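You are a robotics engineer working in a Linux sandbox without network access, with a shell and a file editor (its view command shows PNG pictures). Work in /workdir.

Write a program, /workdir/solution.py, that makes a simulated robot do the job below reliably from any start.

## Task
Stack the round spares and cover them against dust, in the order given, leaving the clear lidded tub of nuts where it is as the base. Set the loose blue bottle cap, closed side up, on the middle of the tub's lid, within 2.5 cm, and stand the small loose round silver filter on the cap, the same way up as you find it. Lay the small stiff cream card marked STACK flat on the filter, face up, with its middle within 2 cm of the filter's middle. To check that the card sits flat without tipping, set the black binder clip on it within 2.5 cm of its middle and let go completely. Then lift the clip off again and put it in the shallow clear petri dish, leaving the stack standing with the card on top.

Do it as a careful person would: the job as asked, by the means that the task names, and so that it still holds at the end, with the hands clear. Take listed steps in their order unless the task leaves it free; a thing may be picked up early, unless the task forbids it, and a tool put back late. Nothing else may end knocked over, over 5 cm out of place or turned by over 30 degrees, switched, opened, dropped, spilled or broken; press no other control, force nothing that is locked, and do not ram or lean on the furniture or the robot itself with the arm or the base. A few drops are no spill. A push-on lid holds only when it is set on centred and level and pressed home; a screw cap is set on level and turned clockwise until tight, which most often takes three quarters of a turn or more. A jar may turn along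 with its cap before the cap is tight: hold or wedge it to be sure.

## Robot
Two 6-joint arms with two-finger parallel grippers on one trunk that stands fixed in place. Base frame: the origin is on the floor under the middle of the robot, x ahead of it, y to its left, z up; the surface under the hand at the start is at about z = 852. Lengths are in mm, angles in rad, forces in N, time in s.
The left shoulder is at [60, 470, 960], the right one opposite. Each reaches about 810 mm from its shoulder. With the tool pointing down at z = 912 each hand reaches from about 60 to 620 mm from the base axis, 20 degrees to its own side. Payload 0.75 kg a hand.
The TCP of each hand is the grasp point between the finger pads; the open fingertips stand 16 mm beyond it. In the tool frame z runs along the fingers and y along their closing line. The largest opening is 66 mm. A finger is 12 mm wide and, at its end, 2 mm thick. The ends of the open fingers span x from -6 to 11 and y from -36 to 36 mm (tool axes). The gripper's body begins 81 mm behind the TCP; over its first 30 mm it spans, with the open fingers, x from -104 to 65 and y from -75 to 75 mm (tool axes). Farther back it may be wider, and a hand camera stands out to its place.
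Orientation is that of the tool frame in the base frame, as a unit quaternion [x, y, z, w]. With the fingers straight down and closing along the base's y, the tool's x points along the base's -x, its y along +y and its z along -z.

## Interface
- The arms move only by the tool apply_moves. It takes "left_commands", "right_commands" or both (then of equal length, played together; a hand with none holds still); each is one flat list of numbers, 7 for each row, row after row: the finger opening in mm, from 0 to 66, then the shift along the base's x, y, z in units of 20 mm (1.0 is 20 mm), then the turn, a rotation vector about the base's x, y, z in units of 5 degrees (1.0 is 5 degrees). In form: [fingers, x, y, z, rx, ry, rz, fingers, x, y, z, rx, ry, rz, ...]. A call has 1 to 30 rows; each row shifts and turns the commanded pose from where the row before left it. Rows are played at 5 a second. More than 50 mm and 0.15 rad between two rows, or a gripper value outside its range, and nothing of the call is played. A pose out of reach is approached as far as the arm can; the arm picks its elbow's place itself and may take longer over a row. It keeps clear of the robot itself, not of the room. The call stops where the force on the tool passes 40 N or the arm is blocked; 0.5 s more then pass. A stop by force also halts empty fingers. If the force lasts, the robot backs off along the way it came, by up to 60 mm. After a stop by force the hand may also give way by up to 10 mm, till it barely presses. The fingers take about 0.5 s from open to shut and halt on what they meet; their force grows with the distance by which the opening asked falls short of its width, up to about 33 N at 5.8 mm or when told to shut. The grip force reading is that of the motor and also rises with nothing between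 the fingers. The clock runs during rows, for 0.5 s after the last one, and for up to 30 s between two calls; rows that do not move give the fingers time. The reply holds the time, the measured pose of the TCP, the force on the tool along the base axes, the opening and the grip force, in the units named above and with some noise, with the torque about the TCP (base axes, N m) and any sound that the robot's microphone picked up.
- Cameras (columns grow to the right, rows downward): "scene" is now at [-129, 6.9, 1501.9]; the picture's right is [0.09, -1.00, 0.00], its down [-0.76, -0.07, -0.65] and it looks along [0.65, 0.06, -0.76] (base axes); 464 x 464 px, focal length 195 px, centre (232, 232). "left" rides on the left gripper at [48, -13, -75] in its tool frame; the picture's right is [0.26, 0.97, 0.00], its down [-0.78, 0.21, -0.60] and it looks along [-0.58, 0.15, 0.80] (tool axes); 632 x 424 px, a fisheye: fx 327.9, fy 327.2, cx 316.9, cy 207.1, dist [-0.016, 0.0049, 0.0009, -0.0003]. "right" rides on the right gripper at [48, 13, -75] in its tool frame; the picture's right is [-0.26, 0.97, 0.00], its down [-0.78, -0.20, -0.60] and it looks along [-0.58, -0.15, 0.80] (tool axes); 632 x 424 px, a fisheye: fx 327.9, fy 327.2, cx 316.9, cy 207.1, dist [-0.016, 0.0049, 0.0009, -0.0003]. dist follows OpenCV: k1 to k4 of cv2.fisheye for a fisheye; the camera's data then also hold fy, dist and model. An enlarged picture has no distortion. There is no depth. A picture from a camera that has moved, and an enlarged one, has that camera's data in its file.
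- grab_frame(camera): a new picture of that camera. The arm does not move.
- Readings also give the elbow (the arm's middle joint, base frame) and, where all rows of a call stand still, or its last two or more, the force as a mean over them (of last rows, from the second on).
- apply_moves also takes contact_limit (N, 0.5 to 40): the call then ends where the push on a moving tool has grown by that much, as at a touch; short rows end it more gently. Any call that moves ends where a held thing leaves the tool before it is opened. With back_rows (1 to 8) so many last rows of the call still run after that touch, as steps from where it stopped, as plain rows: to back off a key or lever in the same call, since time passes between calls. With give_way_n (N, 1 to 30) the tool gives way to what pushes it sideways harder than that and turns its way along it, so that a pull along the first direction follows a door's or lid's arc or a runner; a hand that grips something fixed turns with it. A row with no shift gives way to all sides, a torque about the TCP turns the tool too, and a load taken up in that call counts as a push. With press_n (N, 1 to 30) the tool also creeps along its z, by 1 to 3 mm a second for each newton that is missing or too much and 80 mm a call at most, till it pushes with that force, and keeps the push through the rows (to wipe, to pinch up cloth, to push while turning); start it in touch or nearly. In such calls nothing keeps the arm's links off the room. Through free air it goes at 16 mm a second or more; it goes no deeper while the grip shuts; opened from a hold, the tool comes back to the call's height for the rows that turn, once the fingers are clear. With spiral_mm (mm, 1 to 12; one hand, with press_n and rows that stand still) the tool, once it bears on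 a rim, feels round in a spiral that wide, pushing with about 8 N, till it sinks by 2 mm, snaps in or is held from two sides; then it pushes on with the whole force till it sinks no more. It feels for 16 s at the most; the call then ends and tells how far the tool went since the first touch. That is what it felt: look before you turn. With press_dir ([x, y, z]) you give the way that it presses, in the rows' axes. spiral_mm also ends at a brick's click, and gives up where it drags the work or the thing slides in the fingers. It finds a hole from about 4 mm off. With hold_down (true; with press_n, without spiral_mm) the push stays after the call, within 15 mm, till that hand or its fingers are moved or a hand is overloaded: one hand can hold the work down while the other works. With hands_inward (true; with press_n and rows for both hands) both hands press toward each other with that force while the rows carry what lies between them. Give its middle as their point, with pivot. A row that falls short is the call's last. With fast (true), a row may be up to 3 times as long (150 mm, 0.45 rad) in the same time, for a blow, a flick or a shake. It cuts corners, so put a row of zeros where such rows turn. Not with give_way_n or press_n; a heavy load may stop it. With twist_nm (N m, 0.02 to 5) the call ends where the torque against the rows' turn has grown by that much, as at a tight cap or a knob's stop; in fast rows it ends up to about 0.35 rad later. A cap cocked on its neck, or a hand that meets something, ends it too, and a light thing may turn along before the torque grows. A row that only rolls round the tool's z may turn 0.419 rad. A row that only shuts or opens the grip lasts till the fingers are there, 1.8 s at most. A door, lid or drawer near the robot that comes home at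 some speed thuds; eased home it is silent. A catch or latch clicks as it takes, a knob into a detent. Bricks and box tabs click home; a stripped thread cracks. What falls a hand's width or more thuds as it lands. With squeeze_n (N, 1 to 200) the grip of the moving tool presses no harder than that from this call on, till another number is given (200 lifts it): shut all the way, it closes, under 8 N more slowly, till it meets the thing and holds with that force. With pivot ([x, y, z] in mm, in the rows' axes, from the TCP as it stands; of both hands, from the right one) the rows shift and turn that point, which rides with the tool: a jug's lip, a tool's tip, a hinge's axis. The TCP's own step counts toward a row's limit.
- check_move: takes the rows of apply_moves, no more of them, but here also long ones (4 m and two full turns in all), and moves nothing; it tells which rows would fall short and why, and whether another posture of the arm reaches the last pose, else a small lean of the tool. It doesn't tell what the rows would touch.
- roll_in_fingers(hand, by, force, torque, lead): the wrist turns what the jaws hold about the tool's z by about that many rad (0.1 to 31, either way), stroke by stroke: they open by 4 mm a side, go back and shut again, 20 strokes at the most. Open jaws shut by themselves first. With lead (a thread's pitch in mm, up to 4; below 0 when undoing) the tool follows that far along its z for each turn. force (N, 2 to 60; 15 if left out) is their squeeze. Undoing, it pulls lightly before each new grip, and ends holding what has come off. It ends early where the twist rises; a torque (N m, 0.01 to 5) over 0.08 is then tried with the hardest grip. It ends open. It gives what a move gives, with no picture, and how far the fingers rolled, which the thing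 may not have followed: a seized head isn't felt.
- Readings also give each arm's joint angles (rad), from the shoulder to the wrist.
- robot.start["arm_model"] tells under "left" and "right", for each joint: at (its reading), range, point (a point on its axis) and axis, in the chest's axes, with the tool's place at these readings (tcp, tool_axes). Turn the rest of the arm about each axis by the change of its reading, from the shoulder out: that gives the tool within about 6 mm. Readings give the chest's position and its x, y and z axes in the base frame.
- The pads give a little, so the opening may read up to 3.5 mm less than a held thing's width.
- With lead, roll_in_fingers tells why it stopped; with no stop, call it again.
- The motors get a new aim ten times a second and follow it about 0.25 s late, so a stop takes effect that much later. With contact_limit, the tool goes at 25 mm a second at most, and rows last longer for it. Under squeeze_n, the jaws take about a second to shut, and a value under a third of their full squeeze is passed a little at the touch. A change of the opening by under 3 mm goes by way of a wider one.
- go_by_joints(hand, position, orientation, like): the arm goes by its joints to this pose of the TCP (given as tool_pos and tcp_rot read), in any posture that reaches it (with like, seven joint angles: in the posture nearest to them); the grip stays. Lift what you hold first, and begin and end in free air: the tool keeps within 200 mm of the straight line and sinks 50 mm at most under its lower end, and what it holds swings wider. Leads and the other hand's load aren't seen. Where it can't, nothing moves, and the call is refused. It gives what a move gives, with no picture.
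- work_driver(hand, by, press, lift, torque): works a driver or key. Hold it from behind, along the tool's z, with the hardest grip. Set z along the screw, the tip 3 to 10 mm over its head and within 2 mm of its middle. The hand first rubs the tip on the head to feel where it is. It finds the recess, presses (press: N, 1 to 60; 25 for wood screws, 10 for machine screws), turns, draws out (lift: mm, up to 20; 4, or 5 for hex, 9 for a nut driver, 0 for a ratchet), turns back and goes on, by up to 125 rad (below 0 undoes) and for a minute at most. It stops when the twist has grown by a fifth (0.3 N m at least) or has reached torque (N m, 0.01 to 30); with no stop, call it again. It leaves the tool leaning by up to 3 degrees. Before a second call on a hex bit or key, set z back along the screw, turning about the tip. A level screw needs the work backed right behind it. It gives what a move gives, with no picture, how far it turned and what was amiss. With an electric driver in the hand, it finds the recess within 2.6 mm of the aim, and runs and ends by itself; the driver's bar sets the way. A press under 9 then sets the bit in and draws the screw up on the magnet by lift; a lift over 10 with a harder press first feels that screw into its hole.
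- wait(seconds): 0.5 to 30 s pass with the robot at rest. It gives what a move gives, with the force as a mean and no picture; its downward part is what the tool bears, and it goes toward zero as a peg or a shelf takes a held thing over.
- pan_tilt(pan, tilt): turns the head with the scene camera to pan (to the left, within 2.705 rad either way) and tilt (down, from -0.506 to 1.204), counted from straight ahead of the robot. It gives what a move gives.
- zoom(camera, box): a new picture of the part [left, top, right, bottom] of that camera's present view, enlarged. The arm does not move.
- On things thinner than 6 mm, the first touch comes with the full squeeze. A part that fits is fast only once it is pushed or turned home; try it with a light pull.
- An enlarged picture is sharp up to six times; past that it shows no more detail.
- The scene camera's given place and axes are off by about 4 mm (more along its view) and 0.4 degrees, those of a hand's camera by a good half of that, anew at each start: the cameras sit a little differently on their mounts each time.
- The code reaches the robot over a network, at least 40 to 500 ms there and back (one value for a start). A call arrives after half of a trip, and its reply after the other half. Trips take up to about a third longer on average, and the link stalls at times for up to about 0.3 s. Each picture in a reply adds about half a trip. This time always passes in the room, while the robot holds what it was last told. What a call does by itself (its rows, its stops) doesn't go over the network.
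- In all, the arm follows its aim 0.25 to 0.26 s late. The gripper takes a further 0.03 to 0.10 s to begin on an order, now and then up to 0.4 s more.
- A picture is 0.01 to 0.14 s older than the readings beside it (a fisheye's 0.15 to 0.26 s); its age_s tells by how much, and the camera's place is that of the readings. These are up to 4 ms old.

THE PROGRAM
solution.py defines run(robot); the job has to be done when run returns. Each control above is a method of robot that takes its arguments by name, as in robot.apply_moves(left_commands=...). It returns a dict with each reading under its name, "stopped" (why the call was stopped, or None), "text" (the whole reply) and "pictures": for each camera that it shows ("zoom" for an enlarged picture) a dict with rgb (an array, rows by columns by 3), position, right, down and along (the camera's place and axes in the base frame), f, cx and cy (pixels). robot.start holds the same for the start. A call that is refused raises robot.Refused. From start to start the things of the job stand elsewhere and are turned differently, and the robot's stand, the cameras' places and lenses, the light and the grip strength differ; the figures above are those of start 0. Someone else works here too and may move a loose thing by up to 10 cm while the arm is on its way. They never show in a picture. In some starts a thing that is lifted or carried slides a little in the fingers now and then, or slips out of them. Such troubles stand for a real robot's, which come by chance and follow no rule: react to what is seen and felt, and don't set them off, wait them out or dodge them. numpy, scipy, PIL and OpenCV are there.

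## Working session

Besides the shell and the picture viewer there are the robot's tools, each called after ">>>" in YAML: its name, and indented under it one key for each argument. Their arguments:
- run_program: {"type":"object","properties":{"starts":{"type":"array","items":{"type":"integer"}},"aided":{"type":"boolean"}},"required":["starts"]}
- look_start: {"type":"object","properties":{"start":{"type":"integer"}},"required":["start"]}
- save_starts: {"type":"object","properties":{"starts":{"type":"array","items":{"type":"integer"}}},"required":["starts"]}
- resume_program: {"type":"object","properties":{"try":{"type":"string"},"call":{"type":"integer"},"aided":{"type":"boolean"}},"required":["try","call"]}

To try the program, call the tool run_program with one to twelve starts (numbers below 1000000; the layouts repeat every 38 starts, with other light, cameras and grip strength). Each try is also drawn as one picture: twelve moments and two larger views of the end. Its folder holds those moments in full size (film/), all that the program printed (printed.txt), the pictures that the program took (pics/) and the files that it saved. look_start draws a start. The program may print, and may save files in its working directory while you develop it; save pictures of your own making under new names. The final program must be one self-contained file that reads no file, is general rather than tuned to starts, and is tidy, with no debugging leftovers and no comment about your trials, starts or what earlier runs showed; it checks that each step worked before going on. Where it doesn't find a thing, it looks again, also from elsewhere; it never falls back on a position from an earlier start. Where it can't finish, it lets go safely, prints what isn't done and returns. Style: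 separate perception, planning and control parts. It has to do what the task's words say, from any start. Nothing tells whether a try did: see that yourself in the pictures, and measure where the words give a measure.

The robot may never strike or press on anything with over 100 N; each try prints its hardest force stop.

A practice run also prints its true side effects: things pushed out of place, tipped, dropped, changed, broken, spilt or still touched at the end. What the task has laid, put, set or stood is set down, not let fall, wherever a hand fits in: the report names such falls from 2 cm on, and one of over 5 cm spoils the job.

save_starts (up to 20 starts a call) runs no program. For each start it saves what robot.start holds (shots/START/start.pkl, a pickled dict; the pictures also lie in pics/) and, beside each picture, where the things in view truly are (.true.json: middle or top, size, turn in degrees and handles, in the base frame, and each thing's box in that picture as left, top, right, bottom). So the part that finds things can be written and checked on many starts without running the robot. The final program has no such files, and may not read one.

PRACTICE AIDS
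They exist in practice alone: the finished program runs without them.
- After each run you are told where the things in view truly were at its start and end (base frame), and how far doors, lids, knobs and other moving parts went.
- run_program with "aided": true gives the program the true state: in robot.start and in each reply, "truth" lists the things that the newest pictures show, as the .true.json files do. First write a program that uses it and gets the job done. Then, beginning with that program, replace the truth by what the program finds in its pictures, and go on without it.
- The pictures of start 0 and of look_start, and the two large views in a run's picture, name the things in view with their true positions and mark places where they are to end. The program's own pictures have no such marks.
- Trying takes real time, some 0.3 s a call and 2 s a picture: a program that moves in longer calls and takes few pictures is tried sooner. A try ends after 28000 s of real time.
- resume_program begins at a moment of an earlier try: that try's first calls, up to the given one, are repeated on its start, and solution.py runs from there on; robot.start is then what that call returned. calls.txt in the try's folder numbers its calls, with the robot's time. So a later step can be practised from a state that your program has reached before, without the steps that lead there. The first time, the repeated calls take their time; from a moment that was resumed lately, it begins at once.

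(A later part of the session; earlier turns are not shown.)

>>> run_program:
  starts: [102,140,141,129,135,133,127,115,132,128]
  aided: true

```text
start 102: the program ran to its end; ended at 466 s after 259 calls; force stops 0; side effects: none; picture: runs/045_start102/film.png
truly, at the start (base frame, mm): cap middle [600.0, 250.0, 865.0], turned -90.0 degrees; tub lid middle [667.0, 120.0, 973.0], turned 95.0 degrees; spare filter middle [445.0, 288.0, 863.0], turned 107.0 degrees; sample card middle [420.0, -205.0, 918.0], turned -90.0 degrees; binder clip middle [490.0, -99.0, 858.0], turned -108.0 degrees; weighing dish top [411.0, 152.0, 856.0], turned -149.0 degrees; pump button middle [273.0, 747.0, 1042.0], slid to -0.0 (shut 0.0, open 2.0); right lid latch middle [297.0, 685.0, 978.0], turned to 90.0 degrees (shut 0.0, open 90.0); read key middle [293.0, 805.0, 1128.0], slid to -0.0 (shut 0.0, open 2.0); span key middle [293.0, 842.0, 1128.0], slid to -0.0 (shut 0.0, open 2.0); printer flap middle [272.0, 796.0, 985.0], turned to -0.0 degrees (shut 0.0, open 80.0); print button middle [275.0, 843.0, 1042.0], slid to -0.0 (shut 0.0, open 2.0); zero key middle [294.0, 880.0, 1128.0], slid to -0.0 (shut 0.0, open 2.0); ignite key middle [295.0, 917.0, 1128.0], slid to -0.0 (shut 0.0, open 2.0); power button middle [275.0, 813.0, 914.0], slid to -0.0 (shut 0.0, open 2.0); analyser lid middle [330.0, 932.0, 1181.0], turned to 183.5 degrees (shut 0.0, open 184.0)
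truly, at the end (base frame, mm): cap middle [654.0, 126.0, 987.0], turned -79.0 degrees; tub lid middle [667.0, 120.0, 973.0], turned 95.0 degrees; spare filter middle [654.0, 125.0, 1011.0], turned 86.0 degrees; sample card middle [653.0, 125.0, 1023.0], turned -62.0 degrees; binder clip middle [411.0, 151.0, 862.0], turned -106.0 degrees; weighing dish top [411.0, 152.0, 856.0], turned -149.0 degrees; left toolbox latch middle [582.0, -389.0, 991.0], turned to -0.0 degrees (shut 0.0, open 100.0); box of nitrile gloves middle [420.0, -270.0, 885.0], turned -90.0 degrees; right lid latch middle [297.0, 685.0, 978.0], turned to 90.0 degrees (shut 0.0, open 90.0); clip jaw middle [412.0, 151.0, 868.0], turned to -0.0 degrees (shut 0.0, open 35.0); mains adaptor middle [554.0, -436.0, 873.0], turned -90.0 degrees; petri dish middle [411.0, 152.0, 859.0], turned -149.0 degrees
truly, parts that move: pump button slides from 0 (shut) to 2 (open) mm: -0 at the start, -0 to -0 on the way, -0 at the end; right lid latch turns from 0 (shut) to 90 (open) degrees: 90 at the start, 90 to 90 on the way, 90 at the end; read key slides from 0 (shut) to 2 (open) mm: -0 at the start, -0 to -0 on the way, -0 at the end; span key slides from 0 (shut) to 2 (open) mm: -0 at the start, -0 to -0 on the way, -0 at the end; printer flap turns from 0 (shut) to 80 (open) degrees: -0 at the start, -0 to -0 on the way, -0 at the end; print button slides from 0 (shut) to 2 (open) mm: -0 at the start, -0 to -0 on the way, -0 at the end; zero key slides from 0 (shut) to 2 (open) mm: -0 at the start, -0 to -0 on the way, -0 at the end; ignite key slides from 0 (shut) to 2 (open) mm: -0 at the start, -0 to -0 on the way, -0 at the end
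Done: set the cap on the tub's lid (12 mm off the middle)
Done: stand the filter on the cap (2 mm off the middle)
Done: lay the card on the filter (1 mm off the middle)
Trouble: the right hand has lost what it held
Done: set the clip on the card and let go (5 mm off the middle)
Done: put the clip in the dish (1 mm off the middle)
Done: leave the stack standing with the card on top (1 mm off the middle)
The stack stands with the card on top, and the clip is in the dish.

start 140: the program ran to its end; ended at 421 s after 208 calls; force stops 0; side effects: none; picture: runs/045_start140/film.png
truly, at the start (base frame, mm): cap middle [600.0, 250.0, 865.0], turned -90.0 degrees; tub lid middle [667.0, 120.0, 973.0], turned 95.0 degrees; spare filter middle [445.0, 288.0, 863.0], turned 107.0 degrees; sample card middle [420.0, -205.0, 918.0], turned -90.0 degrees; binder clip middle [490.0, -99.0, 858.0], turned -108.0 degrees; weighing dish top [411.0, 152.0, 856.0], turned -149.0 degrees; petri dish middle [411.0, 152.0, 859.0], turned -149.0 degrees; clip jaw middle [490.0, -100.0, 864.0], turned to -0.0 degrees (shut 0.0, open 35.0); box of nitrile gloves middle [420.0, -270.0, 885.0], turned -90.0 degrees; mains connector middle [554.0, -61.0, 860.0], turned 0.0 degrees; tool drawer middle [443.0, 220.0, 719.0], slid to 0.0 (shut 0.0, open 360.0); tub of tube nuts middle [667.0, 120.0, 911.0], turned 95.0 degrees; tube nut middle [648.0, 124.0, 862.0], turned 118.0 degrees; tube nut middle [657.0, 104.0, 862.0], turned 141.0 degrees; result slip middle [547.0, -290.0, 852.0], its own corners [[522.0, -210.0, 852.0], [522.0, -370.0, 852.0], [572.0, -370.0, 853.0], [572.0, -210.0, 852.0]], 100% lying open
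truly, at the end (base frame, mm): cap middle [653.0, 125.0, 987.0], turned -77.0 degrees; tub lid middle [662.0, 122.0, 973.0], turned 95.0 degrees; spare filter middle [653.0, 128.0, 1011.0], turned 71.0 degrees; sample card middle [654.0, 128.0, 1022.0], turned -60.0 degrees; binder clip middle [409.0, 152.0, 862.0], turned -104.0 degrees; weighing dish top [411.0, 152.0, 856.0], turned -149.0 degrees; left toolbox latch middle [582.0, -389.0, 991.0], turned to -0.0 degrees (shut 0.0, open 100.0); box of nitrile gloves middle [420.0, -270.0, 885.0], turned -90.0 degrees; right lid latch middle [298.0, 685.0, 978.0], turned to 90.0 degrees (shut 0.0, open 90.0); clip jaw middle [409.0, 152.0, 868.0], turned to -0.0 degrees (shut 0.0, open 35.0); petri dish middle [411.0, 152.0, 859.0], turned -149.0 degrees
truly, parts that move: clip jaw turns from 0 (shut) to 35 (open) degrees: -0 at the start, -0 to -0 on the way, -0 at the end; tool drawer slides from 0 (shut) to 360 (open) mm: 0 at the start, 0 to 0 on the way, 0 at the end; right lid latch turns from 0 (shut) to 90 (open) degrees: 90 at the start, 90 to 90 on the way, 90 at the end; toolbox lid turns from 0 (shut) to 105 (open) degrees: -0 at the start, -0 to -0 on the way, -0 at the end; toolbox handle turns from 0 (shut) to 95 (open) degrees: -0 at the start, -0 to -0 on the way, -0 at the end; right toolbox latch turns from 0 (shut) to 100 (open) degrees: -0 at the start, -0 to -0 on the way, -0 at the end; left toolbox latch turns from 0 (shut) to 100 (open) degrees: -0 at the start, -0 to -0 on the way, -0 at the end
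Done: set the cap on the tub's lid (12 mm off the middle)
Done: stand the filter on the cap (3 mm off the middle)
Done: lay the card on the filter (0 mm off the middle)
Done: set the clip on the card and let go (2 mm off the middle)
Done: put the clip in the dish (2 mm off the middle)
Done: leave the stack standing with the card on top (0 mm off the middle)
The stack stands with the card on top, and the clip is in the dish.

start 141: the simulator could not run this start; take another

start 129: the program ran to its end; ended at 481 s after 234 calls; force stops 0; side effects: none; picture: runs/045_start129/film.png
truly, at the start (base frame, mm): cap middle [600.0, 250.0, 865.0], turned -90.0 degrees; tub lid middle [688.0, 87.0, 973.0], turned 66.0 degrees; spare filter middle [495.0, 336.0, 863.0], turned -67.0 degrees; sample card middle [420.0, -205.0, 918.0], turned -90.0 degrees; binder clip middle [515.0, -134.0, 858.0], turned 162.0 degrees; weighing dish top [361.0, 56.0, 856.0], turned 3.0 degrees; pump button middle [273.0, 747.0, 1042.0], slid to -0.0 (shut 0.0, open 2.0); right lid latch middle [297.0, 685.0, 978.0], turned to 90.0 degrees (shut 0.0, open 90.0); read key middle [293.0, 805.0, 1128.0], slid to -0.0 (shut 0.0, open 2.0); printer flap middle [272.0, 795.0, 985.0], turned to -0.0 degrees (shut 0.0, open 80.0); print button middle [275.0, 843.0, 1042.0], slid to -0.0 (shut 0.0, open 2.0); power button middle [275.0, 813.0, 914.0], slid to -0.0 (shut 0.0, open 2.0); petri dish middle [361.0, 56.0, 859.0], turned 3.0 degrees; box of nitrile gloves middle [420.0, -270.0, 885.0], turned -90.0 degrees; analyser lid middle [330.0, 932.0, 1181.0], turned to 183.5 degrees (shut 0.0, open 184.0); clip jaw middle [514.0, -135.0, 864.0],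 turned to -0.0 degrees (shut 0.0, open 35.0)
truly, at the end (base frame, mm): cap middle [678.0, 94.0, 987.0], turned -127.0 degrees; tub lid middle [686.0, 88.0, 973.0], turned 67.0 degrees; spare filter middle [678.0, 94.0, 1011.0], turned -110.0 degrees; sample card middle [673.0, 94.0, 1023.0], turned -63.0 degrees; binder clip middle [368.0, 53.0, 862.0], turned 67.0 degrees; weighing dish top [361.0, 56.0, 856.0], turned 3.0 degrees; left toolbox latch middle [582.0, -389.0, 991.0], turned to -0.0 degrees (shut 0.0, open 100.0); box of nitrile gloves middle [420.0, -270.0, 885.0], turned -90.0 degrees; right lid latch middle [297.0, 685.0, 978.0], turned to 90.0 degrees (shut 0.0, open 90.0); mains adaptor middle [554.0, -436.0, 873.0], turned -90.0 degrees
truly, parts that move: pump button slides from 0 (shut) to 2 (open) mm: -0 at the start, -0 to -0 on the way, -0 at the end; right lid latch turns from 0 (shut) to 90 (open) degrees: 90 at the start, 90 to 90 on the way, 90 at the end; read key slides from 0 (shut) to 2 (open) mm: -0 at the start, -0 to -0 on the way, -0 at the end; printer flap turns from 0 (shut) to 80 (open) degrees: -0 at the start, -0 to -0 on the way, -0 at the end; print button slides from 0 (shut) to 2 (open) mm: -0 at the start, -0 to -0 on the way, -0 at the end; power button slides from 0 (shut) to 2 (open) mm: -0 at the start, -0 to -0 on the way, -0 at the end; analyser lid turns from 0 (shut) to 184 (open) degrees: 183.5 at the start, 183.5 to 183.5 on the way, 183.5 at the end; clip jaw turns from 0 (shut) to 35 (open) degrees: -0 at the start, -0 to -0 on the way, -0 at the end
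Done: set the cap on the tub's lid (11 mm off the middle)
Done: stand the filter on the cap (1 mm off the middle)
Done: lay the card on the filter (5 mm off the middle)
Done: set the clip on the card and let go (8 mm off the middle)
Done: put the clip in the dish (7 mm off the middle)
Done: leave the stack standing with the card on top (5 mm off the middle)
The stack stands with the card on top, and the clip is in the dish.

start 135: the program ran to its end; ended at 462 s after 268 calls; force stops 0; side effects: none; picture: runs/045_start135/film.png
truly, at the start (base frame, mm): cap middle [600.0, 250.0, 865.0], turned -90.0 degrees; tub lid middle [681.0, 103.0, 973.0], turned 89.0 degrees; spare filter middle [372.0, 292.0, 863.0], turned 91.0 degrees; sample card middle [420.0, -205.0, 918.0], turned -90.0 degrees; binder clip middle [633.0, -256.0, 858.0], turned -153.0 degrees; weighing dish top [347.0, 112.0, 856.0], turned 88.0 degrees; pump button middle [271.0, 750.0, 1042.0], slid to -0.0 (shut 0.0, open 2.0); right lid latch middle [295.0, 687.0, 978.0], turned to 90.0 degrees (shut 0.0, open 90.0); read key middle [291.0, 807.0, 1128.0], slid to -0.0 (shut 0.0, open 2.0); span key middle [292.0, 845.0, 1128.0], slid to -0.0 (shut 0.0, open 2.0); printer flap middle [271.0, 798.0, 985.0], turned to -0.0 degrees (shut 0.0, open 80.0); print button middle [274.0, 845.0, 1042.0], slid to -0.0 (shut 0.0, open 2.0); zero key middle [293.0, 882.0, 1128.0], slid to -0.0 (shut 0.0, open 2.0); power button middle [273.0, 816.0, 914.0], slid to -0.0 (shut 0.0, open 2.0); box of nitrile gloves middle [420.0, -270.0, 885.0], turned -90.0 degrees; analyser lid middle [329.0, 934.0, 1181.0], turned to 183.5 degrees (shut 0.0, open 184.0)
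truly, at the end (base frame, mm): cap middle [664.0, 110.0, 987.0], turned -85.0 degrees; tub lid middle [675.0, 107.0, 973.0], turned 89.0 degrees; spare filter middle [662.0, 109.0, 1011.0], turned 112.0 degrees; sample card middle [660.0, 109.0, 1023.0], turned -61.0 degrees; binder clip middle [347.0, 115.0, 862.0], turned -174.0 degrees; weighing dish top [347.0, 112.0, 856.0], turned 88.0 degrees; box of nitrile gloves middle [420.0, -270.0, 885.0], turned -90.0 degrees; left toolbox latch middle [582.0, -389.0, 991.0], turned to -0.0 degrees (shut 0.0, open 100.0); right lid latch middle [295.0, 687.0, 978.0], turned to 90.0 degrees (shut 0.0, open 90.0); mains adaptor middle [554.0, -436.0, 873.0], turned -90.0 degrees; clip jaw middle [347.0, 114.0, 868.0], turned to -0.0 degrees (shut 0.0, open 35.0)
truly, parts that move: pump button slides from 0 (shut) to 2 (open) mm: -0 at the start, -0 to -0 on the way, -0 at the end; right lid latch turns from 0 (shut) to 90 (open) degrees: 90 at the start, 90 to 90 on the way, 90 at the end; read key slides from 0 (shut) to 2 (open) mm: -0 at the start, -0 to -0 on the way, -0 at the end; span key slides from 0 (shut) to 2 (open) mm: -0 at the start, -0 to -0 on the way, -0 at the end; printer flap turns from 0 (shut) to 80 (open) degrees: -0 at the start, -0 to -0 on the way, -0 at the end; print button slides from 0 (shut) to 2 (open) mm: -0 at the start, -0 to -0 on the way, -0 at the end; zero key slides from 0 (shut) to 2 (open) mm: -0 at the start, -0 to -0 on the way, -0 at the end; power button slides from 0 (shut) to 2 (open) mm: -0 at the start, -0 to -0 on the way, -0 at the end
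Done: set the cap on the tub's lid (12 mm off the middle)
Done: stand the filter on the cap (2 mm off the middle)
Done: lay the card on the filter (3 mm off the middle)
Done: set the clip on the card and let go (6 mm off the middle)
Done: put the clip in the dish (3 mm off the middle)
Done: leave the stack standing with the card on top (7 mm off the middle)
The stack stands with the card on top, and the clip is in the dish.

start 133: the program ran to its end; ended at 766 s after 368 calls; force stops 0; side effects: none; picture: runs/045_start133/film.png
truly, at the start (base frame, mm): cap middle [600.0, 250.0, 865.0], turned -90.0 degrees; tub lid middle [677.0, 127.0, 973.0], turned -168.0 degrees; spare filter middle [531.0, 305.0, 863.0], turned -85.0 degrees; sample card middle [420.0, -205.0, 918.0], turned -90.0 degrees; binder clip middle [476.0, -68.0, 858.0], turned -23.0 degrees; weighing dish top [447.0, 173.0, 856.0], turned 20.0 degrees; petri dish middle [447.0, 173.0, 859.0], turned 20.0 degrees; box of nitrile gloves middle [420.0, -270.0, 885.0], turned -90.0 degrees; clip jaw middle [476.0, -68.0, 864.0], turned to -0.0 degrees (shut 0.0, open 35.0); mains connector middle [554.0, -61.0, 860.0], turned 0.0 degrees; tool drawer middle [443.0, 220.0, 719.0], slid to 0.0 (shut 0.0, open 360.0); tub of tube nuts middle [677.0, 127.0, 911.0], turned -168.0 degrees; tube nut middle [658.0, 123.0, 862.0], turned -168.0 degrees; result slip middle [547.0, -290.0, 852.0], its own corners [[522.0, -210.0, 852.0], [522.0, -370.0, 852.0], [572.0, -370.0, 853.0], [572.0, -210.0, 852.0]], 100% lying open; tube nut middle [675.0, 108.0, 862.0], turned -145.0 degrees; left toolbox latch middle [582.0, -389.0, 991.0], turned to -0.0 degrees (shut 0.0, open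 100.0)
truly, at the end (base frame, mm): cap middle [662.0, 135.0, 987.0], turned -120.0 degrees; tub lid middle [675.0, 128.0, 973.0], turned -168.0 degrees; spare filter middle [663.0, 133.0, 1011.0], turned -72.0 degrees; sample card middle [660.0, 135.0, 1023.0], turned -62.0 degrees; binder clip middle [453.0, 166.0, 862.0], turned 31.0 degrees; weighing dish top [447.0, 173.0, 856.0], turned 20.0 degrees; left toolbox latch middle [582.0, -389.0, 991.0], turned to -0.0 degrees (shut 0.0, open 100.0); right lid latch middle [298.0, 685.0, 978.0], turned to 90.0 degrees (shut 0.0, open 90.0); box of nitrile gloves middle [426.0, -221.0, 885.0], turned -90.0 degrees; mains adaptor middle [554.0, -436.0, 873.0], turned -90.0 degrees
truly, parts that move: clip jaw turns from 0 (shut) to 35 (open) degrees: -0 at the start, -0 to -0 on the way, -0 at the end; tool drawer slides from 0 (shut) to 360 (open) mm: 0 at the start, 0 to 0 on the way, 0 at the end; left toolbox latch turns from 0 (shut) to 100 (open) degrees: -0 at the start, -0 to -0 on the way, -0 at the end; right lid latch turns from 0 (shut) to 90 (open) degrees: 90 at the start, 90 to 90 on the way, 90 at the end; toolbox lid turns from 0 (shut) to 105 (open) degrees: -0 at the start, -0 to -0 on the way, -0 at the end; toolbox handle turns from 0 (shut) to 95 (open) degrees: -0 at the start, -0 to -0 on the way, -0 at the end; right toolbox latch turns from 0 (shut) to 100 (open) degrees: -0 at the start, -0 to -0 on the way, -0 at the end
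Done: set the cap on the tub's lid (11 mm off the middle)
Done: stand the filter on the cap (1 mm off the middle)
Trouble: the card is not where it was
Done: lay the card on the filter (5 mm off the middle)
Done: set the clip on the card and let go (10 mm off the middle)
Done: put the clip in the dish (7 mm off the middle)
Done: leave the stack standing with the card on top (5 mm off the middle)
The stack stands with the card on top, and the clip is in the dish.

start 127: the program ran to its end; ended at 453 s after 257 calls; force stops 0; side effects: none; picture: runs/045_start127/film.png
truly, at the start (base frame, mm): cap middle [550.0, 250.0, 865.0], turned -90.0 degrees; tub lid middle [622.0, 99.0, 973.0], turned -3.0 degrees; spare filter middle [453.0, 388.0, 863.0], turned 23.0 degrees; sample card middle [370.0, -205.0, 918.0], turned -90.0 degrees; binder clip middle [420.0, -95.0, 858.0], turned 139.0 degrees; weighing dish top [412.0, -5.0, 856.0], turned 104.0 degrees; clip jaw middle [419.0, -96.0, 864.0], turned to -0.0 degrees (shut 0.0, open 35.0); petri dish middle [412.0, -5.0, 859.0], turned 104.0 degrees; box of nitrile gloves middle [370.0, -270.0, 885.0], turned -90.0 degrees; mains connector middle [504.0, -61.0, 860.0], turned 0.0 degrees; result slip middle [497.0, -290.0, 852.0], its own corners [[472.0, -210.0, 852.0], [472.0, -370.0, 852.0], [522.0, -370.0, 853.0], [522.0, -210.0, 852.0]], 100% lying open; tub of tube nuts middle [622.0, 99.0, 911.0], turned -3.0 degrees; calibration record middle [612.0, -97.0, 852.0], its own corners [[538.0, 8.0, 852.0], [538.0, -202.0, 852.0], [686.0, -202.0, 852.0], [686.0, 8.0, 853.0]], 100% lying open; tool drawer middle [393.0, 220.0, 719.0], slid to 0.0 (shut 0.0, open 360.0); tube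 nut middle [606.0, 89.0, 862.0], turned 66.0 degrees; pen middle [537.0, -300.0, 857.0], turned -90.0 degrees
truly, at the end (base frame, mm): cap middle [622.0, 100.0, 987.0], turned -119.0 degrees; tub lid middle [616.0, 103.0, 973.0], turned -2.0 degrees; spare filter middle [619.0, 101.0, 1011.0], turned -30.0 degrees; sample card middle [615.0, 103.0, 1023.0], turned -67.0 degrees; binder clip middle [420.0, -3.0, 862.0], turned 65.0 degrees; weighing dish top [414.0, 1.0, 856.0], turned 104.0 degrees; left toolbox latch middle [532.0, -389.0, 991.0], turned to -0.0 degrees (shut 0.0, open 100.0); box of nitrile gloves middle [370.0, -270.0, 885.0], turned -90.0 degrees; right lid latch middle [248.0, 685.0, 978.0], turned to 90.0 degrees (shut 0.0, open 90.0); mains adaptor middle [504.0, -436.0, 873.0], turned -90.0 degrees; toolbox lid middle [629.0, -510.0, 1020.0], turned to -0.0 degrees (shut 0.0, open 105.0); right toolbox latch middle [542.0, -629.0, 991.0], turned to -0.0 degrees (shut 0.0, open 100.0); result slip middle [497.0, -290.0, 852.0], its own corners [[472.0, -210.0, 852.0], [472.0, -370.0, 852.0], [522.0, -370.0, 853.0], [522.0, -210.0, 852.0]], 100% lying open; toolbox handle middle [648.0, -509.0, 1033.0], turned to -0.0 degrees (shut 0.0, open 95.0); tube cap middle [588.0, 518.0, 953.0], turned -90.0 degrees; pen middle [537.0, -300.0, 857.0], turned -90.0 degrees
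truly, parts that move: clip jaw turns from 0 (shut) to 35 (open) degrees: -0 at the start, -0 to -0 on the way, -0 at the end; tool drawer slides from 0 (shut) to 360 (open) mm: 0 at the start, 0 to 0 on the way, 0 at the end; left toolbox latch turns from 0 (shut) to 100 (open) degrees: -0 at the start, -0 to -0 on the way, -0 at the end; right lid latch turns from 0 (shut) to 90 (open) degrees: 90 at the start, 90 to 90 on the way, 90 at the end; toolbox lid turns from 0 (shut) to 105 (open) degrees: -0 at the start, -0 to -0 on the way, -0 at the end; toolbox handle turns from 0 (shut) to 95 (open) degrees: -0 at the start, -0 to -0 on the way, -0 at the end; right toolbox latch turns from 0 (shut) to 100 (open) degrees: -0 at the start, -0 to -0 on the way, -0 at the end
Done: set the cap on the tub's lid (4 mm off the middle)
Done: stand the filter on the cap (2 mm off the middle)
Done: lay the card on the filter (3 mm off the middle)
Done: set the clip on the card and let go (10 mm off the middle)
Done: put the clip in the dish (8 mm off the middle)
Done: leave the stack standing with the card on top (6 mm off the middle)
The stack stands with the card on top, and the clip is in the dish.

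start 115: the program ran to its end; ended at 373 s after 205 calls; force stops 0; side effects: none; picture: runs/045_start115/film.png
truly, at the start (base frame, mm): cap middle [600.0, 200.0, 865.0], turned -90.0 degrees; tub lid middle [635.0, 54.0, 973.0], turned 50.0 degrees; spare filter middle [392.0, 239.0, 863.0], turned -124.0 degrees; sample card middle [420.0, -255.0, 918.0], turned -90.0 degrees; binder clip middle [498.0, -122.0, 858.0], turned -145.0 degrees; weighing dish top [402.0, 94.0, 856.0], turned 49.0 degrees; read key middle [293.0, 755.0, 1128.0], slid to -0.0 (shut 0.0, open 2.0); span key middle [294.0, 792.0, 1128.0], slid to -0.0 (shut 0.0, open 2.0); pump button middle [274.0, 697.0, 1042.0], slid to -0.0 (shut 0.0, open 2.0); print button middle [275.0, 792.0, 1042.0], slid to -0.0 (shut 0.0, open 2.0); ignite key middle [295.0, 867.0, 1128.0], slid to -0.0 (shut 0.0, open 2.0); analyser lid middle [330.0, 882.0, 1181.0], turned to 183.5 degrees (shut 0.0, open 184.0); printer flap middle [273.0, 745.0, 985.0], turned to -0.0 degrees (shut 0.0, open 80.0); right lid latch middle [298.0, 635.0, 978.0], turned to 90.0 degrees (shut 0.0, open 90.0); power button middle [275.0, 763.0, 914.0], slid to -0.0 (shut 0.0, open 2.0); clip jaw middle [498.0, -123.0, 864.0], turned to -0.0 degrees (shut 0.0, open 35.0)
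truly, at the end (base frame, mm): cap middle [622.0, 62.0, 987.0], turned -121.0 degrees; tub lid middle [634.0, 54.0, 973.0], turned 49.0 degrees; spare filter middle [621.0, 64.0, 1011.0], turned -100.0 degrees; sample card middle [621.0, 64.0, 1023.0], turned -67.0 degrees; binder clip middle [401.0, 96.0, 862.0], turned -173.0 degrees; weighing dish top [400.0, 93.0, 856.0], turned 49.0 degrees; right lid latch middle [298.0, 635.0, 978.0], turned to 90.0 degrees (shut 0.0, open 90.0); box of nitrile gloves middle [420.0, -320.0, 885.0], turned -90.0 degrees; left toolbox latch middle [582.0, -439.0, 991.0], turned to -0.0 degrees (shut 0.0, open 100.0)
truly, parts that move: read key slides from 0 (shut) to 2 (open) mm: -0 at the start, -0 to -0 on the way, -0 at the end; span key slides from 0 (shut) to 2 (open) mm: -0 at the start, -0 to -0 on the way, -0 at the end; pump button slides from 0 (shut) to 2 (open) mm: -0 at the start, -0 to -0 on the way, -0 at the end; print button slides from 0 (shut) to 2 (open) mm: -0 at the start, -0 to -0 on the way, -0 at the end; ignite key slides from 0 (shut) to 2 (open) mm: -0 at the start, -0 to -0 on the way, -0 at the end; analyser lid turns from 0 (shut) to 184 (open) degrees: 183.5 at the start, 183.5 to 183.5 on the way, 183.5 at the end; printer flap turns from 0 (shut) to 80 (open) degrees: -0 at the start, -0 to -0 on the way, -0 at the end; right lid latch turns from 0 (shut) to 90 (open) degrees: 90 at the start, 90 to 90 on the way, 90 at the end
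Done: set the cap on the tub's lid (12 mm off the middle)
Done: stand the filter on the cap (1 mm off the middle)
Done: lay the card on the filter (1 mm off the middle)
Done: set the clip on the card and let go (2 mm off the middle)
Done: put the clip in the dish (3 mm off the middle)
Done: leave the stack standing with the card on top (2 mm off the middle)
The stack stands with the card on top, and the clip is in the dish.

start 132: the program ran to its end; ended at 591 s after 353 calls; force stops 0; side effects: none; picture: runs/045_start132/film.png
truly, at the start (base frame, mm): cap middle [600.0, 200.0, 865.0], turned -90.0 degrees; tub lid middle [555.0, 73.0, 973.0], turned -18.0 degrees; spare filter middle [438.0, 281.0, 863.0], turned -24.0 degrees; sample card middle [420.0, -255.0, 918.0], turned -90.0 degrees; binder clip middle [448.0, -88.0, 858.0], turned -6.0 degrees; weighing dish top [319.0, 39.0, 856.0], turned 36.0 degrees; read key middle [293.0, 755.0, 1128.0], slid to -0.0 (shut 0.0, open 2.0); span key middle [293.0, 792.0, 1128.0], slid to -0.0 (shut 0.0, open 2.0); pump button middle [273.0, 697.0, 1042.0], slid to -0.0 (shut 0.0, open 2.0); zero key middle [294.0, 829.0, 1128.0], slid to -0.0 (shut 0.0, open 2.0); right lid latch middle [298.0, 635.0, 978.0], turned to 90.0 degrees (shut 0.0, open 90.0); petri dish middle [319.0, 39.0, 859.0], turned 36.0 degrees; print button middle [275.0, 792.0, 1042.0], slid to -0.0 (shut 0.0, open 2.0); clip jaw middle [448.0, -88.0, 864.0], turned to -0.0 degrees (shut 0.0, open 35.0); ignite key middle [295.0, 867.0, 1128.0], slid to -0.0 (shut 0.0, open 2.0); analyser lid middle [330.0, 882.0, 1181.0], turned to 183.5 degrees (shut 0.0, open 184.0)
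truly, at the end (base frame, mm): cap middle [556.0, 73.0, 987.0], turned -85.0 degrees; tub lid middle [553.0, 74.0, 973.0], turned -18.0 degrees; spare filter middle [554.0, 72.0, 1011.0], turned -55.0 degrees; sample card middle [553.0, 72.0, 1023.0], turned -79.0 degrees; binder clip middle [320.0, 35.0, 865.0], turned -171.0 degrees; weighing dish top [319.0, 38.0, 856.0], turned 36.0 degrees; right lid latch middle [298.0, 635.0, 978.0], turned to 90.0 degrees (shut 0.0, open 90.0); box of nitrile gloves middle [420.0, -320.0, 885.0], turned -90.0 degrees; left toolbox latch middle [582.0, -439.0, 991.0], turned to -0.0 degrees (shut 0.0, open 100.0); printer flap middle [272.0, 745.0, 985.0], turned to -0.0 degrees (shut 0.0, open 80.0); tube cap middle [638.0, 468.0, 953.0], turned -90.0 degrees
truly, parts that move: read key slides from 0 (shut) to 2 (open) mm: -0 at the start, -0 to -0 on the way, -0 at the end; span key slides from 0 (shut) to 2 (open) mm: -0 at the start, -0 to -0 on the way, -0 at the end; pump button slides from 0 (shut) to 2 (open) mm: -0 at the start, -0 to -0 on the way, -0 at the end; zero key slides from 0 (shut) to 2 (open) mm: -0 at the start, -0 to -0 on the way, -0 at the end; right lid latch turns from 0 (shut) to 90 (open) degrees: 90 at the start, 90 to 90 on the way, 90 at the end; print button slides from 0 (shut) to 2 (open) mm: -0 at the start, -0 to -0 on the way, -0 at the end; clip jaw turns from 0 (shut) to 35 (open) degrees: -0 at the start, -0 to 0.5 on the way, -0 at the end; ignite key slides from 0 (shut) to 2 (open) mm: -0 at the start, -0 to -0 on the way, -0 at the end
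Done: set the cap on the tub's lid (4 mm off the middle)
Done: stand the filter on the cap (2 mm off the middle)
Done: lay the card on the filter (2 mm off the middle)
Done: set the clip on the card and let go (6 mm off the middle)
Trouble: the left hand has lost what it held
Done: put the clip in the dish (3 mm off the middle)
Done: leave the stack standing with the card on top (2 mm off the middle)
The stack stands with the card on top, and the clip is in the dish.

start 128: the program ran to its end; ended at 438 s after 240 calls; force stops 0; side effects: none; picture: runs/045_start128/film.png
truly, at the start (base frame, mm): cap middle [550.0, 250.0, 865.0], turned -90.0 degrees; tub lid middle [587.0, 134.0, 973.0], turned 146.0 degrees; spare filter middle [316.0, 267.0, 863.0], turned 42.0 degrees; sample card middle [370.0, -205.0, 918.0], turned -90.0 degrees; binder clip middle [447.0, -56.0, 858.0], turned 148.0 degrees; weighing dish top [339.0, 142.0, 856.0], turned -10.0 degrees; span key middle [244.0, 842.0, 1128.0], slid to -0.0 (shut 0.0, open 2.0); pump button middle [224.0, 747.0, 1042.0], slid to -0.0 (shut 0.0, open 2.0); right lid latch middle [248.0, 685.0, 978.0], turned to 90.0 degrees (shut 0.0, open 90.0); printer flap middle [223.0, 795.0, 985.0], turned to 0.0 degrees (shut 0.0, open 80.0); analyser lid middle [280.0, 932.0, 1181.0], turned to 183.5 degrees (shut 0.0, open 184.0); clip jaw middle [447.0, -57.0, 864.0], turned to -0.0 degrees (shut 0.0, open 35.0); box of nitrile gloves middle [370.0, -270.0, 885.0], turned -90.0 degrees; power button middle [225.0, 813.0, 914.0], slid to -0.0 (shut 0.0, open 2.0); mains connector middle [504.0, -61.0, 860.0], turned 0.0 degrees; petri dish middle [339.0, 142.0, 859.0], turned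 -10.0 degrees
truly, at the end (base frame, mm): cap middle [585.0, 133.0, 987.0], turned -83.0 degrees; tub lid middle [580.0, 139.0, 973.0], turned 146.0 degrees; spare filter middle [585.0, 133.0, 1011.0], turned 14.0 degrees; sample card middle [582.0, 133.0, 1023.0], turned -60.0 degrees; binder clip middle [340.0, 140.0, 862.0], turned 179.0 degrees; weighing dish top [339.0, 143.0, 856.0], turned -10.0 degrees; left toolbox latch middle [532.0, -389.0, 991.0], turned to -0.0 degrees (shut 0.0, open 100.0); box of nitrile gloves middle [370.0, -270.0, 885.0], turned -90.0 degrees; toolbox lid middle [629.0, -510.0, 1020.0], turned to -0.0 degrees (shut 0.0, open 105.0); mains adaptor middle [504.0, -436.0, 873.0], turned -90.0 degrees; right toolbox latch middle [542.0, -629.0, 991.0], turned to -0.0 degrees (shut 0.0, open 100.0); toolbox handle middle [648.0, -509.0, 1033.0], turned to -0.0 degrees (shut 0.0, open 95.0); clip jaw middle [340.0, 140.0, 868.0], turned to -0.0 degrees (shut 0.0, open 35.0); result slip middle [497.0, -290.0, 852.0], its own corners [[472.0, -210.0, 852.0], [472.0, -370.0, 852.0], [522.0, -370.0, 853.0], [522.0, -210.0, 852.0]], 100% lying open; petri dish middle [339.0, 143.0, 859.0], turned -10.0 degrees; adaptor connector middle [490.0, -555.0, 860.0], turned -90.0 degrees
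truly, parts that move: span key slides from 0 (shut) to 2 (open) mm: -0 at the start, -0 to -0 on the way, -0 at the end; pump button slides from 0 (shut) to 2 (open) mm: -0 at the start, -0 to -0 on the way, -0 at the end; right lid latch turns from 0 (shut) to 90 (open) degrees: 90 at the start, 90 to 90 on the way, 90 at the end; printer flap turns from 0 (shut) to 80 (open) degrees: 0 at the start, 0 to 0 on the way, 0 at the end; analyser lid turns from 0 (shut) to 184 (open) degrees: 183.5 at the start, 183.5 to 183.5 on the way, 183.5 at the end; clip jaw turns from 0 (shut) to 35 (open) degrees: -0 at the start, -0 to -0 on the way, -0 at the end; power button slides from 0 (shut) to 2 (open) mm: -0 at the start, -0 to -0 on the way, -0 at the end; toolbox lid turns from 0 (shut) to 105 (open) degrees: -0 at the start, -0 to -0 on the way, -0 at the end
Done: set the cap on the tub's lid (2 mm off the middle)
Done: stand the filter on the cap (1 mm off the middle)
Done: lay the card on the filter (3 mm off the middle)
Trouble: the clip is not where it was
Done: set the clip on the card and let go (1 mm off the middle)
Done: put the clip in the dish (3 mm off the middle)
Done: leave the stack standing with the card on top (3 mm off the middle)
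The stack stands with the card on top, and the clip is in the dish.
```

```bash
cd /workdir; echo == 133; grep -E "slide|pressed|dragged|slid|MISHAP|relay|clip later|plan" runs/045_start133/log.txt | cut -c1-200; echo == 132; awk '/DONE clip card/{f=1} f' runs/045_start132/log.txt | grep -vE "settle|eased" | cut -c1-210 | head -50
```

```text
== 133
[57 t79 v10] plan cap 1.99
[89 t164 v22] plan filter 2.89
[119 t226 v35] plan card 2.33
[120 t226 v36] clip later 8.02
[120 t226 v36] relay right 9.97 [ 441.03 -110.12  851.62]
[125 t246 v38] MISHAP the card is not where it was
[133 t259 v43] plan card inf
[133 t259 v43] slide [(np.float64(4.0), array([ 0., 72.,  0.])), (np.float64(inf), array([-32.,   0.,   0.])), (np.float64(inf), array([ -0., -68.,   0.])), (np.float64(inf), array([56., -0.,  0.]))]
[134 t259 v44] clip later 10.08
[134 t259 v44] relay right 8.03 [440.95 -49.72 851.62]
[165 t321 v54] plan card inf
[165 t321 v54] slide [(np.float64(4.5), array([ 0., 72.,  0.])), (np.float64(inf), array([-31.,   0.,   0.])), (np.float64(inf), array([ -0., -68.,   0.])), (np.float64(inf), array([56., -0.,  0.]))]
[173 t344 v55] pressed right [5.35 0.08 4.56] [ 0.26 61.    0.  ]
[175 t356 v55] dragged [ 4.19 60.05  5.25]
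[184 t370 v59] TRUE slid ('card', ([410.0, -230.0, 918.0], -88.0, 0, [918.0, 918.0])) ('filter', ([664.0, 133.0, 1011.0], -72.0, 0, [1000.0, 1022.0]))
[187 t370 v62] plan card inf
[187 t370 v62] slide [(np.float64(3.5), array([-0., 39.,  0.])), (np.float64(5.0), array([-30.,  -0.,   0.])), (np.float64(inf), array([   0., -101.,    0.])), (np.float64(inf), array([57.,  0.,  0.])
[196 t398 v63] pressed right [3.34 0.08 4.49] [-0.06 50.06  0.  ]
[198 t408 v63] dragged [ 2.64 47.6   5.14]
[206 t420 v67] TRUE slid ('card', ([410.0, -195.0, 918.0], -87.0, 0, [918.0, 918.0])) ('filter', ([664.0, 133.0, 1011.0], -72.0, 0, [1000.0, 1022.0]))
[209 t420 v70] plan card inf
[209 t420 v70] slide [(np.float64(3.3), array([-0., 15.,  0.])), (np.float64(4.7), array([-30.,  -0.,   0.])), (np.float64(inf), array([   0., -125.,    0.])), (np.float64(inf), array([58.,  0.,  0.])
[218 t448 v71] pressed right [ 3.47 -0.76  4.44] [-0.02 25.97  0.  ]
[219 t454 v71] dragged [ 2.89 21.5   4.5 ]
[226 t466 v74] TRUE slid ('card', ([413.0, -183.0, 918.0], -87.0, 0, [918.0, 918.0])) ('filter', ([664.0, 133.0, 1011.0], -72.0, 0, [1000.0, 1022.0]))
[229 t466 v77] plan card inf
[229 t466 v77] slide [(np.float64(3.4), array([ 0., 15.,  0.])), (np.float64(4.7), array([-30.,   0.,   0.])), (np.float64(inf), array([  -0., -125.,    0.])), (np.float64(inf), array([58., -0.,  0.])
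[239 t495 v78] pressed right [ 3.48 -3.15  4.4 ] [ 0.08 25.86  0.  ]
[240 t501 v78] dragged [ 0.25 20.94  4.47]
[248 t513 v82] TRUE slid ('card', ([411.0, -173.0, 918.0], -88.0, 0, [918.0, 918.0])) ('filter', ([664.0, 133.0, 1011.0], -72.0, 0, [1000.0, 1022.0]))
[251 t513 v85] plan card inf
[251 t513 v85] slide [(np.float64(3.2), array([ 0., 15.,  0.])), (np.float64(4.6), array([-29.,   0.,   0.])), (np.float64(inf), array([  -1., -125.,    0.])), (np.float64(inf), array([59., -0.,  0.])
[263 t547 v86] pressed right [ 4.61 -0.28  4.46] [ 0.2  26.39  0.  ]
[264 t553 v86] dragged [ 4.29 27.28  5.35]
[271 t564 v89] TRUE slid ('card', ([412.0, -160.0, 918.0], -87.0, 0, [918.0, 918.0])) ('filter', ([664.0, 133.0, 1011.0], -72.0, 0, [1000.0, 1022.0]))
[274 t564 v92] plan card 2.33
[302 t630 v105] plan clip 4.71
[336 t692 v119] plan clip 5.12
== 132
[209 t366 v70] DONE clip card
[209 t366 v70] TRUE done ('clip', ([558.0, 68.0, 1029.0], 45.0, 0, [1022.0, 1035.0])) ('card', ([553.0, 73.0, 1023.0], -74.0, 0, [1022.0, 1023.0]))
[210 t366 v71] scene clip 0.72 [ 0.1  -0.08  0.  ] -0.13
[211 t366 v72] scene card 0.91 [0.04 0.01 0.  ] -0.01
[212 t366 v73] scene dish 0.53 [ 0.1  -0.03  0.  ] 0.00
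[212 t366 v73] plan clip 1.39
[214 t376 v74] close clip 0.60 [-1.57  1.81  2.62] -1.37
[218 t381 v75] close clip 0.71 [ 1.   -1.59 -0.75] -2.35
[222 t389 v75] dipped [-0.78  1.11 -1.02]
[223 t391 v75] width 25.30
[226 t395 v76] TRUE lifted ('clip', ([556.0, 73.0, 1057.0], 44.0, 20, [1043.0, 1070.0])) ('card', ([553.0, 72.0, 1023.0], -79.0, 0, [1022.0, 1023.0]))
[227 t395 v77] held clip 0.13 [-2.62  0.2  -5.96] [-0.26  0.24  0.83] 20.00
[227 t395 v77] place clip 1.17
[228 t400 v77] force left [-9.5, 7.7, -5.3] q3 1.52
[228 t400 v77] MISHAP the left hand has lost what it held
[229 t400 v78] TRUE mishap ('clip', ([475.0, -42.0, 865.0], -174.0, 145, [847.0, 883.0])) ('card', ([553.0, 72.0, 1023.0], -79.0, 0, [1022.0, 1023.0]))
[231 t405 v78] search clip scene [(0.2, [240.0, -50.0, 852.0]), (0.19, [566.0, -179.0, 852.0]), (0.18, [253.0, -52.0, 852.0])]
[233 t405 v80] again clip [(0.2, [240.0, -51.0, 852.0]), (0.18, [570.0, -179.0, 852.0]), (0.14, [567.0, -187.0, 852.0])]
[242 t405 v80] search clip scene [(0.31, [718.0, -105.0, 852.0]), (0.27, [686.0, 467.0, 852.0]), (0.26, [567.0, 140.0, 1022.0])]
[245 t405 v83] again clip [(0.27, [568.0, 139.0, 1022.0]), (0.25, [686.0, 467.0, 852.0]), (0.2, [713.0, -109.0, 852.0])]
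[254 t405 v83] search clip scene [(0.29, [746.0, 393.0, 852.0]), (0.28, [686.0, 478.0, 852.0]), (0.27, [771.0, 417.0, 852.0])]
[257 t405 v86] again clip [(0.28, [747.0, 395.0, 852.0]), (0.26, [771.0, 417.0, 852.0]), (0.21, [746.0, 391.0, 852.0])]
[263 t431 v86] search clip left [(0.21, [254.0, 76.0, 852.0]), (0.15, [292.0, 62.0, 852.0]), (0.15, [253.0, 165.0, 852.0])]
[269 t440 v86] search clip right [(0.38, [478.0, -45.0, 852.0]), (0.27, [252.0, -204.0, 852.0]), (0.25, [468.0, -55.0, 852.0])]
[275 t451 v86] search clip right [(0.3, [683.0, -61.0, 852.0]), (0.29, [690.0, -67.0, 852.0]), (0.28, [477.0, -45.0, 852.0])]
[281 t461 v86] search clip left [(0.21, [600.0, 110.0, 974.0]), (0.21, [559.0, 145.0, 1022.0]), (0.18, [599.0, 110.0, 974.0])]
[287 t469 v86] search clip right [(0.26, [728.0, -241.0, 852.0]), (0.24, [632.0, -328.0, 852.0]), (0.22, [498.0, -268.0, 918.0])]
[293 t478 v86] search clip left []
[294 t478 v87] scene card 0.91 [-0.67 -0.33  0.  ] -4.97
[295 t478 v88] scene dish 0.55 [-0.08  0.22  0.  ] 0.00
[295 t478 v88] plan clip inf
[295 t478 v88] relay right 4.65 [410.91 -49.16 851.81]
[297 t495 v89] close clip 0.40 [-1.63  0.69  1.83] 2.85
[300 t498 v90] close clip 0.39 [ 0.25 -1.   -1.29] -0.88
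[304 t507 v90] dipped [-0.97  1.82  2.1 ]
[305 t508 v90] width 25.10
[308 t513 v91] TRUE lifted ('clip', ([475.0, -55.0, 898.0], -179.0, 163, [886.0, 910.0])) ('card', ([553.0, 72.0, 1023.0], -79.0, 0, [1022.0, 1023.0]))
[309 t513 v92] held clip 0.36 [-0.04  0.78 -0.15] [ 0.9  -3.53 -0.84] 25.10
[311 t516 v93] held clip 0.39 [ 0.1   0.61 -0.48] [-0.89 -2.62 -1.6 ] 25.10
[314 t522 v94] held clip 0.45 [-0.15  0.47  0.57] [ 0.   -0.01  0.02] 25.10
[316 t525 v95] TRUE down ('clip', ([409.0, -51.0, 862.0], -176.0, 156, [847.0, 876.0])) ('card', ([553.0, 72.0, 1023.0], -79.0, 0, [1022.0, 1023.0]))
[321 t540 v96] scene clip 0.33 [0.91 0.24 0.  ] -2.53
[322 t540 v97] scene card 0.91 [ 0.05 -0.04  0.  ] 0.01
[323 t540 v98] scene dish 0.51 [ 0.04 -0.09  0.  ] 0.00
[323 t540 v98] plan clip 2.29
[326 t552 v99] close clip 0.44 [ 2.49  2.29 -1.28] -0.08
[329 t557 v99] force left [17.5, -21.3, -2.0] q3 0.94
[331 t558 v100] close clip 0.37 [-0.05 -0.42 -0.46] 0.20
[334 t564 v100] dipped [-0.12  0.6   0.65]
[335 t566 v100] width 25.10
```

```bash
cd /workdir; grep -A1 "TRUE slid" runs/045_start133/log.txt | grep -v "TRUE slid" | grep -v '^--' | cut -c1-120; grep -l "pressed" runs/*/log.txt | tr '\n' ' '; echo; for f in $(grep -l "pressed" runs/0[2-4]*/log.txt); do echo $f; grep -A1 -E "TRUE slid|pressed" $f | grep -vE '^--' | sed -E "s/\('filter.*//; s/, 0, \[.*//; s/^\[[^]]*\] //" | tr '\n' ';' | cut -c1-700; echo; done 2>/dev/null | tail -30
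```

```text
[184 t370 v59] ([422.0, -260.0, 885.0], -90.0, 0, [852.0, 918.0])
[206 t420 v67] ([423.0, -250.0, 885.0], -90.0, 0, [852.0, 918.0])
[226 t466 v74] ([425.0, -238.0, 885.0], -90.0, 0, [852.0, 918.0])
[248 t513 v82] ([425.0, -227.0, 885.0], -90.0, 0, [852.0, 918.0])
[271 t564 v89] ([426.0, -221.0, 885.0], -90.0, 0, [852.0, 918.0])
runs/012_start1/log.txt runs/012_start7/log.txt runs/016_start5/log.txt runs/017_start5/log.txt runs/018_start5/log.txt runs/020_start23/log.txt runs/020_start26/log.txt runs/021_start39/log.txt runs/021_start42/log.txt runs/022_start48/log.txt runs/023_start48/log.txt runs/028_start75/log.txt runs/029_start75/log.txt runs/033_start78/log.txt runs/033_start95/log.txt runs/045_start133/log.txt 
runs/020_start26/log.txt
pressed right [2.72 1.79 3.53] [-0.24 61.    0.  ];dragged [ 3.09 62.76  5.94];TRUE slid ('card', ([435.0, -285.0, 918.0], -90.0;([420.0, -270.0, 885.0], -90.0;pressed right [ 1.76 -0.31  3.16] [-0.24 61.    0.  ];dragged [ 1.27 60.33  3.69];TRUE slid ('card', ([435.0, -236.0, 918.0], -88.0;([420.0, -267.0, 885.0], -90.0;pressed right [1.91 2.95 3.35] [-0.42 49.45  0.  ];dragged [ 2.58 52.42  3.7 ];TRUE slid ('card', ([434.0, -195.0, 918.0], -88.0;([421.0, -264.0, 885.0], -89.0;

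runs/021_start39/log.txt
pressed right [ 2.83 -0.18  4.72] [  0.   -81.54   0.  ];dragged [  2.38 -79.55   5.22];TRUE slid ('card', ([420.0, -271.0, 918.0], -89.0;([420.0, -320.0, 885.0], -90.0;

runs/021_start42/log.txt
pressed right [-0.81  0.5   5.09] [  0.   -81.67   0.  ];dragged [ -1.21 -77.99   6.73];TRUE slid ('card', ([474.0, -188.0, 918.0], -89.0;([470.0, -220.0, 885.0], -90.0;

runs/022_start48/log.txt
pressed right [-2.18  2.13  2.4 ] [-0.23 61.    0.  ];dragged [ 0.82 64.46  5.52];TRUE slid ('card', ([365.0, -266.0, 918.0], -93.0;([370.0, -270.0, 885.0], -90.0;pressed right [2.   0.17 2.37] [-0.16 61.    0.  ];dragged [ 4.39 60.8   2.29];TRUE slid ('card', ([370.0, -215.0, 918.0], -92.0;([373.0, -263.0, 885.0], -89.0;pressed right [-0.8   3.52  2.09] [-0.29 31.39  0.  ];dragged [-1.84 35.61  1.95];TRUE slid ('card', ([372.0, -190.0, 918.0], -92.0;([374.0, -258.0, 885.0], -90.0;

runs/023_start48/log.txt
pressed right [2.8  7.57 2.03] [-0.12 61.    0.  ];dragged [-0.23 70.42  2.63];TRUE slid ('card', ([367.0, -223.0, 918.0], -91.0;([371.0, -265.0, 885.0], -90.0;pressed right [1.15 5.87 2.1 ] [-0.35 38.14  0.  ];dragged [-0.47 44.69  2.49];TRUE slid ('card', ([368.0, -192.0, 918.0], -90.0;([373.0, -260.0, 885.0], -90.0;

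runs/028_start75/log.txt
pressed right [4.91 0.19 4.72] [-0.15 61.    0.  ];dragged [ 4.02 62.38  6.07];TRUE slid ('card', ([389.0, -299.0, 918.0], -91.0;([370.0, -320.0, 885.0], -90.0;pressed right [5.13 1.62 5.14] [-0.48 59.72  0.  ];dragged [ 4.77 61.11  6.61];TRUE slid ('card', ([389.0, -297.0, 918.0], -91.0;([370.0, -320.0, 885.0], -90.0;pressed right [4.8  0.09 4.66] [-0.22 58.26  0.  ];dragged [ 4.3  57.06  5.89];TRUE slid ('card', ([389.0, -289.0, 918.0], -91.0;([370.0, -319.0, 885.0], -90.0;pressed right [5.13 1.4  4.48] [-0.28 50.06  0.  ];dragged [ 4.96 50.63  5.5 ];TRUE slid ('card', ([390.0, -287.0, 918.0], -91.0;([371.0, -319.0, 885.0], -90.0;pressed right [5.89 2.22 4.4 ] [-0.54 48.96  0.  ];dragged [

runs/029_start75/log.txt
pressed right [4.52 2.2  4.43] [ 0. 46.  0.];dragged [ 3.1  48.52  6.79];pressed right [3.46 0.32 3.75] [  0. -35.   0.];dragged [  1.73 -33.4    4.91];pressed right [ 4.21 -0.14  4.49] [ 0. 46.  0.];dragged [ 1.82 46.84  5.49];pressed right [3.33 1.63 3.96] [  0. -35.   0.];dragged [  1.78 -31.42   4.65];pressed right [ 4.35 -0.7   4.53] [ 0. 46.  0.];dragged [ 4.16 45.03  6.33];pressed right [ 3.19 -0.25  3.88] [  0. -35.   0.];dragged [  1.04 -31.4    4.79];pressed right [ 4.22 -0.17  4.56] [ 0. 46.  0.];dragged [ 3.9  42.41  4.78];pressed right [ 2.88 -0.79  3.73] [  0. -35.   0.];dragged [  0.24 -29.01   3.84];pressed right [ 2.14 -0.34  4.28] [ 0. 46.  0.];dragged [ 2.32 41.27  4.43];p

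runs/033_start78/log.txt
pressed right [ 0.54 -0.75  0.37] [-52.9    0.13   0.  ];dragged [-47.15  -6.11   0.97];TRUE slid ('card', ([385.0, -206.0, 918.0], -86.0;([406.0, -271.0, 885.0], -86.0;

runs/033_start95/log.txt
pressed right [2.97 0.26 3.74] [ 0.07 61.    0.  ];dragged [ 3.16 60.36  5.57];TRUE slid ('card', ([435.0, -254.0, 918.0], -90.0;([420.0, -269.0, 885.0], -90.0;pressed right [2.93 0.4  4.02] [-0.38 61.    0.  ];dragged [ 0.17 60.88  5.42];TRUE slid ('card', ([434.0, -242.0, 918.0], -89.0;([420.0, -268.0, 885.0], -90.0;pressed right [ 3.49 -1.69  3.59] [-0.29 55.65  0.  ];dragged [ 2.6  51.75  4.91];TRUE slid ('card', ([432.0, -206.0, 918.0], -86.0;([422.0, -261.0, 885.0], -89.0;pressed right [ 2.42 -0.76  3.92] [-0.56 27.11  0.  ];dragged [ 1.23 23.55  3.95];TRUE slid ('card', ([432.0, -194.0, 918.0], -86.0;([423.0, -258.0, 885.0], -89.0;

runs/045_start133/log.txt
pressed right [5.35 0.08 4.56] [ 0.26 61.    0.  ];dragged [ 4.19 60.05  5.25];TRUE slid ('card', ([410.0, -230.0, 918.0], -88.0;([422.0, -260.0, 885.0], -90.0;pressed right [3.34 0.08 4.49] [-0.06 50.06  0.  ];dragged [ 2.64 47.6   5.14];TRUE slid ('card', ([410.0, -195.0, 918.0], -87.0;([423.0, -250.0, 885.0], -90.0;pressed right [ 3.47 -0.76  4.44] [-0.02 25.97  0.  ];dragged [ 2.89 21.5   4.5 ];TRUE slid ('card', ([413.0, -183.0, 918.0], -87.0;([425.0, -238.0, 885.0], -90.0;pressed right [ 3.48 -3.15  4.4 ] [ 0.08 25.86  0.  ];dragged [ 0.25 20.94  4.47];TRUE slid ('card', ([411.0, -173.0, 918.0], -88.0;([425.0, -227.0, 885.0], -90.0;pressed right [ 4.61 -0.28  4.46] [ 0.2  26.39  0.  ];
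```

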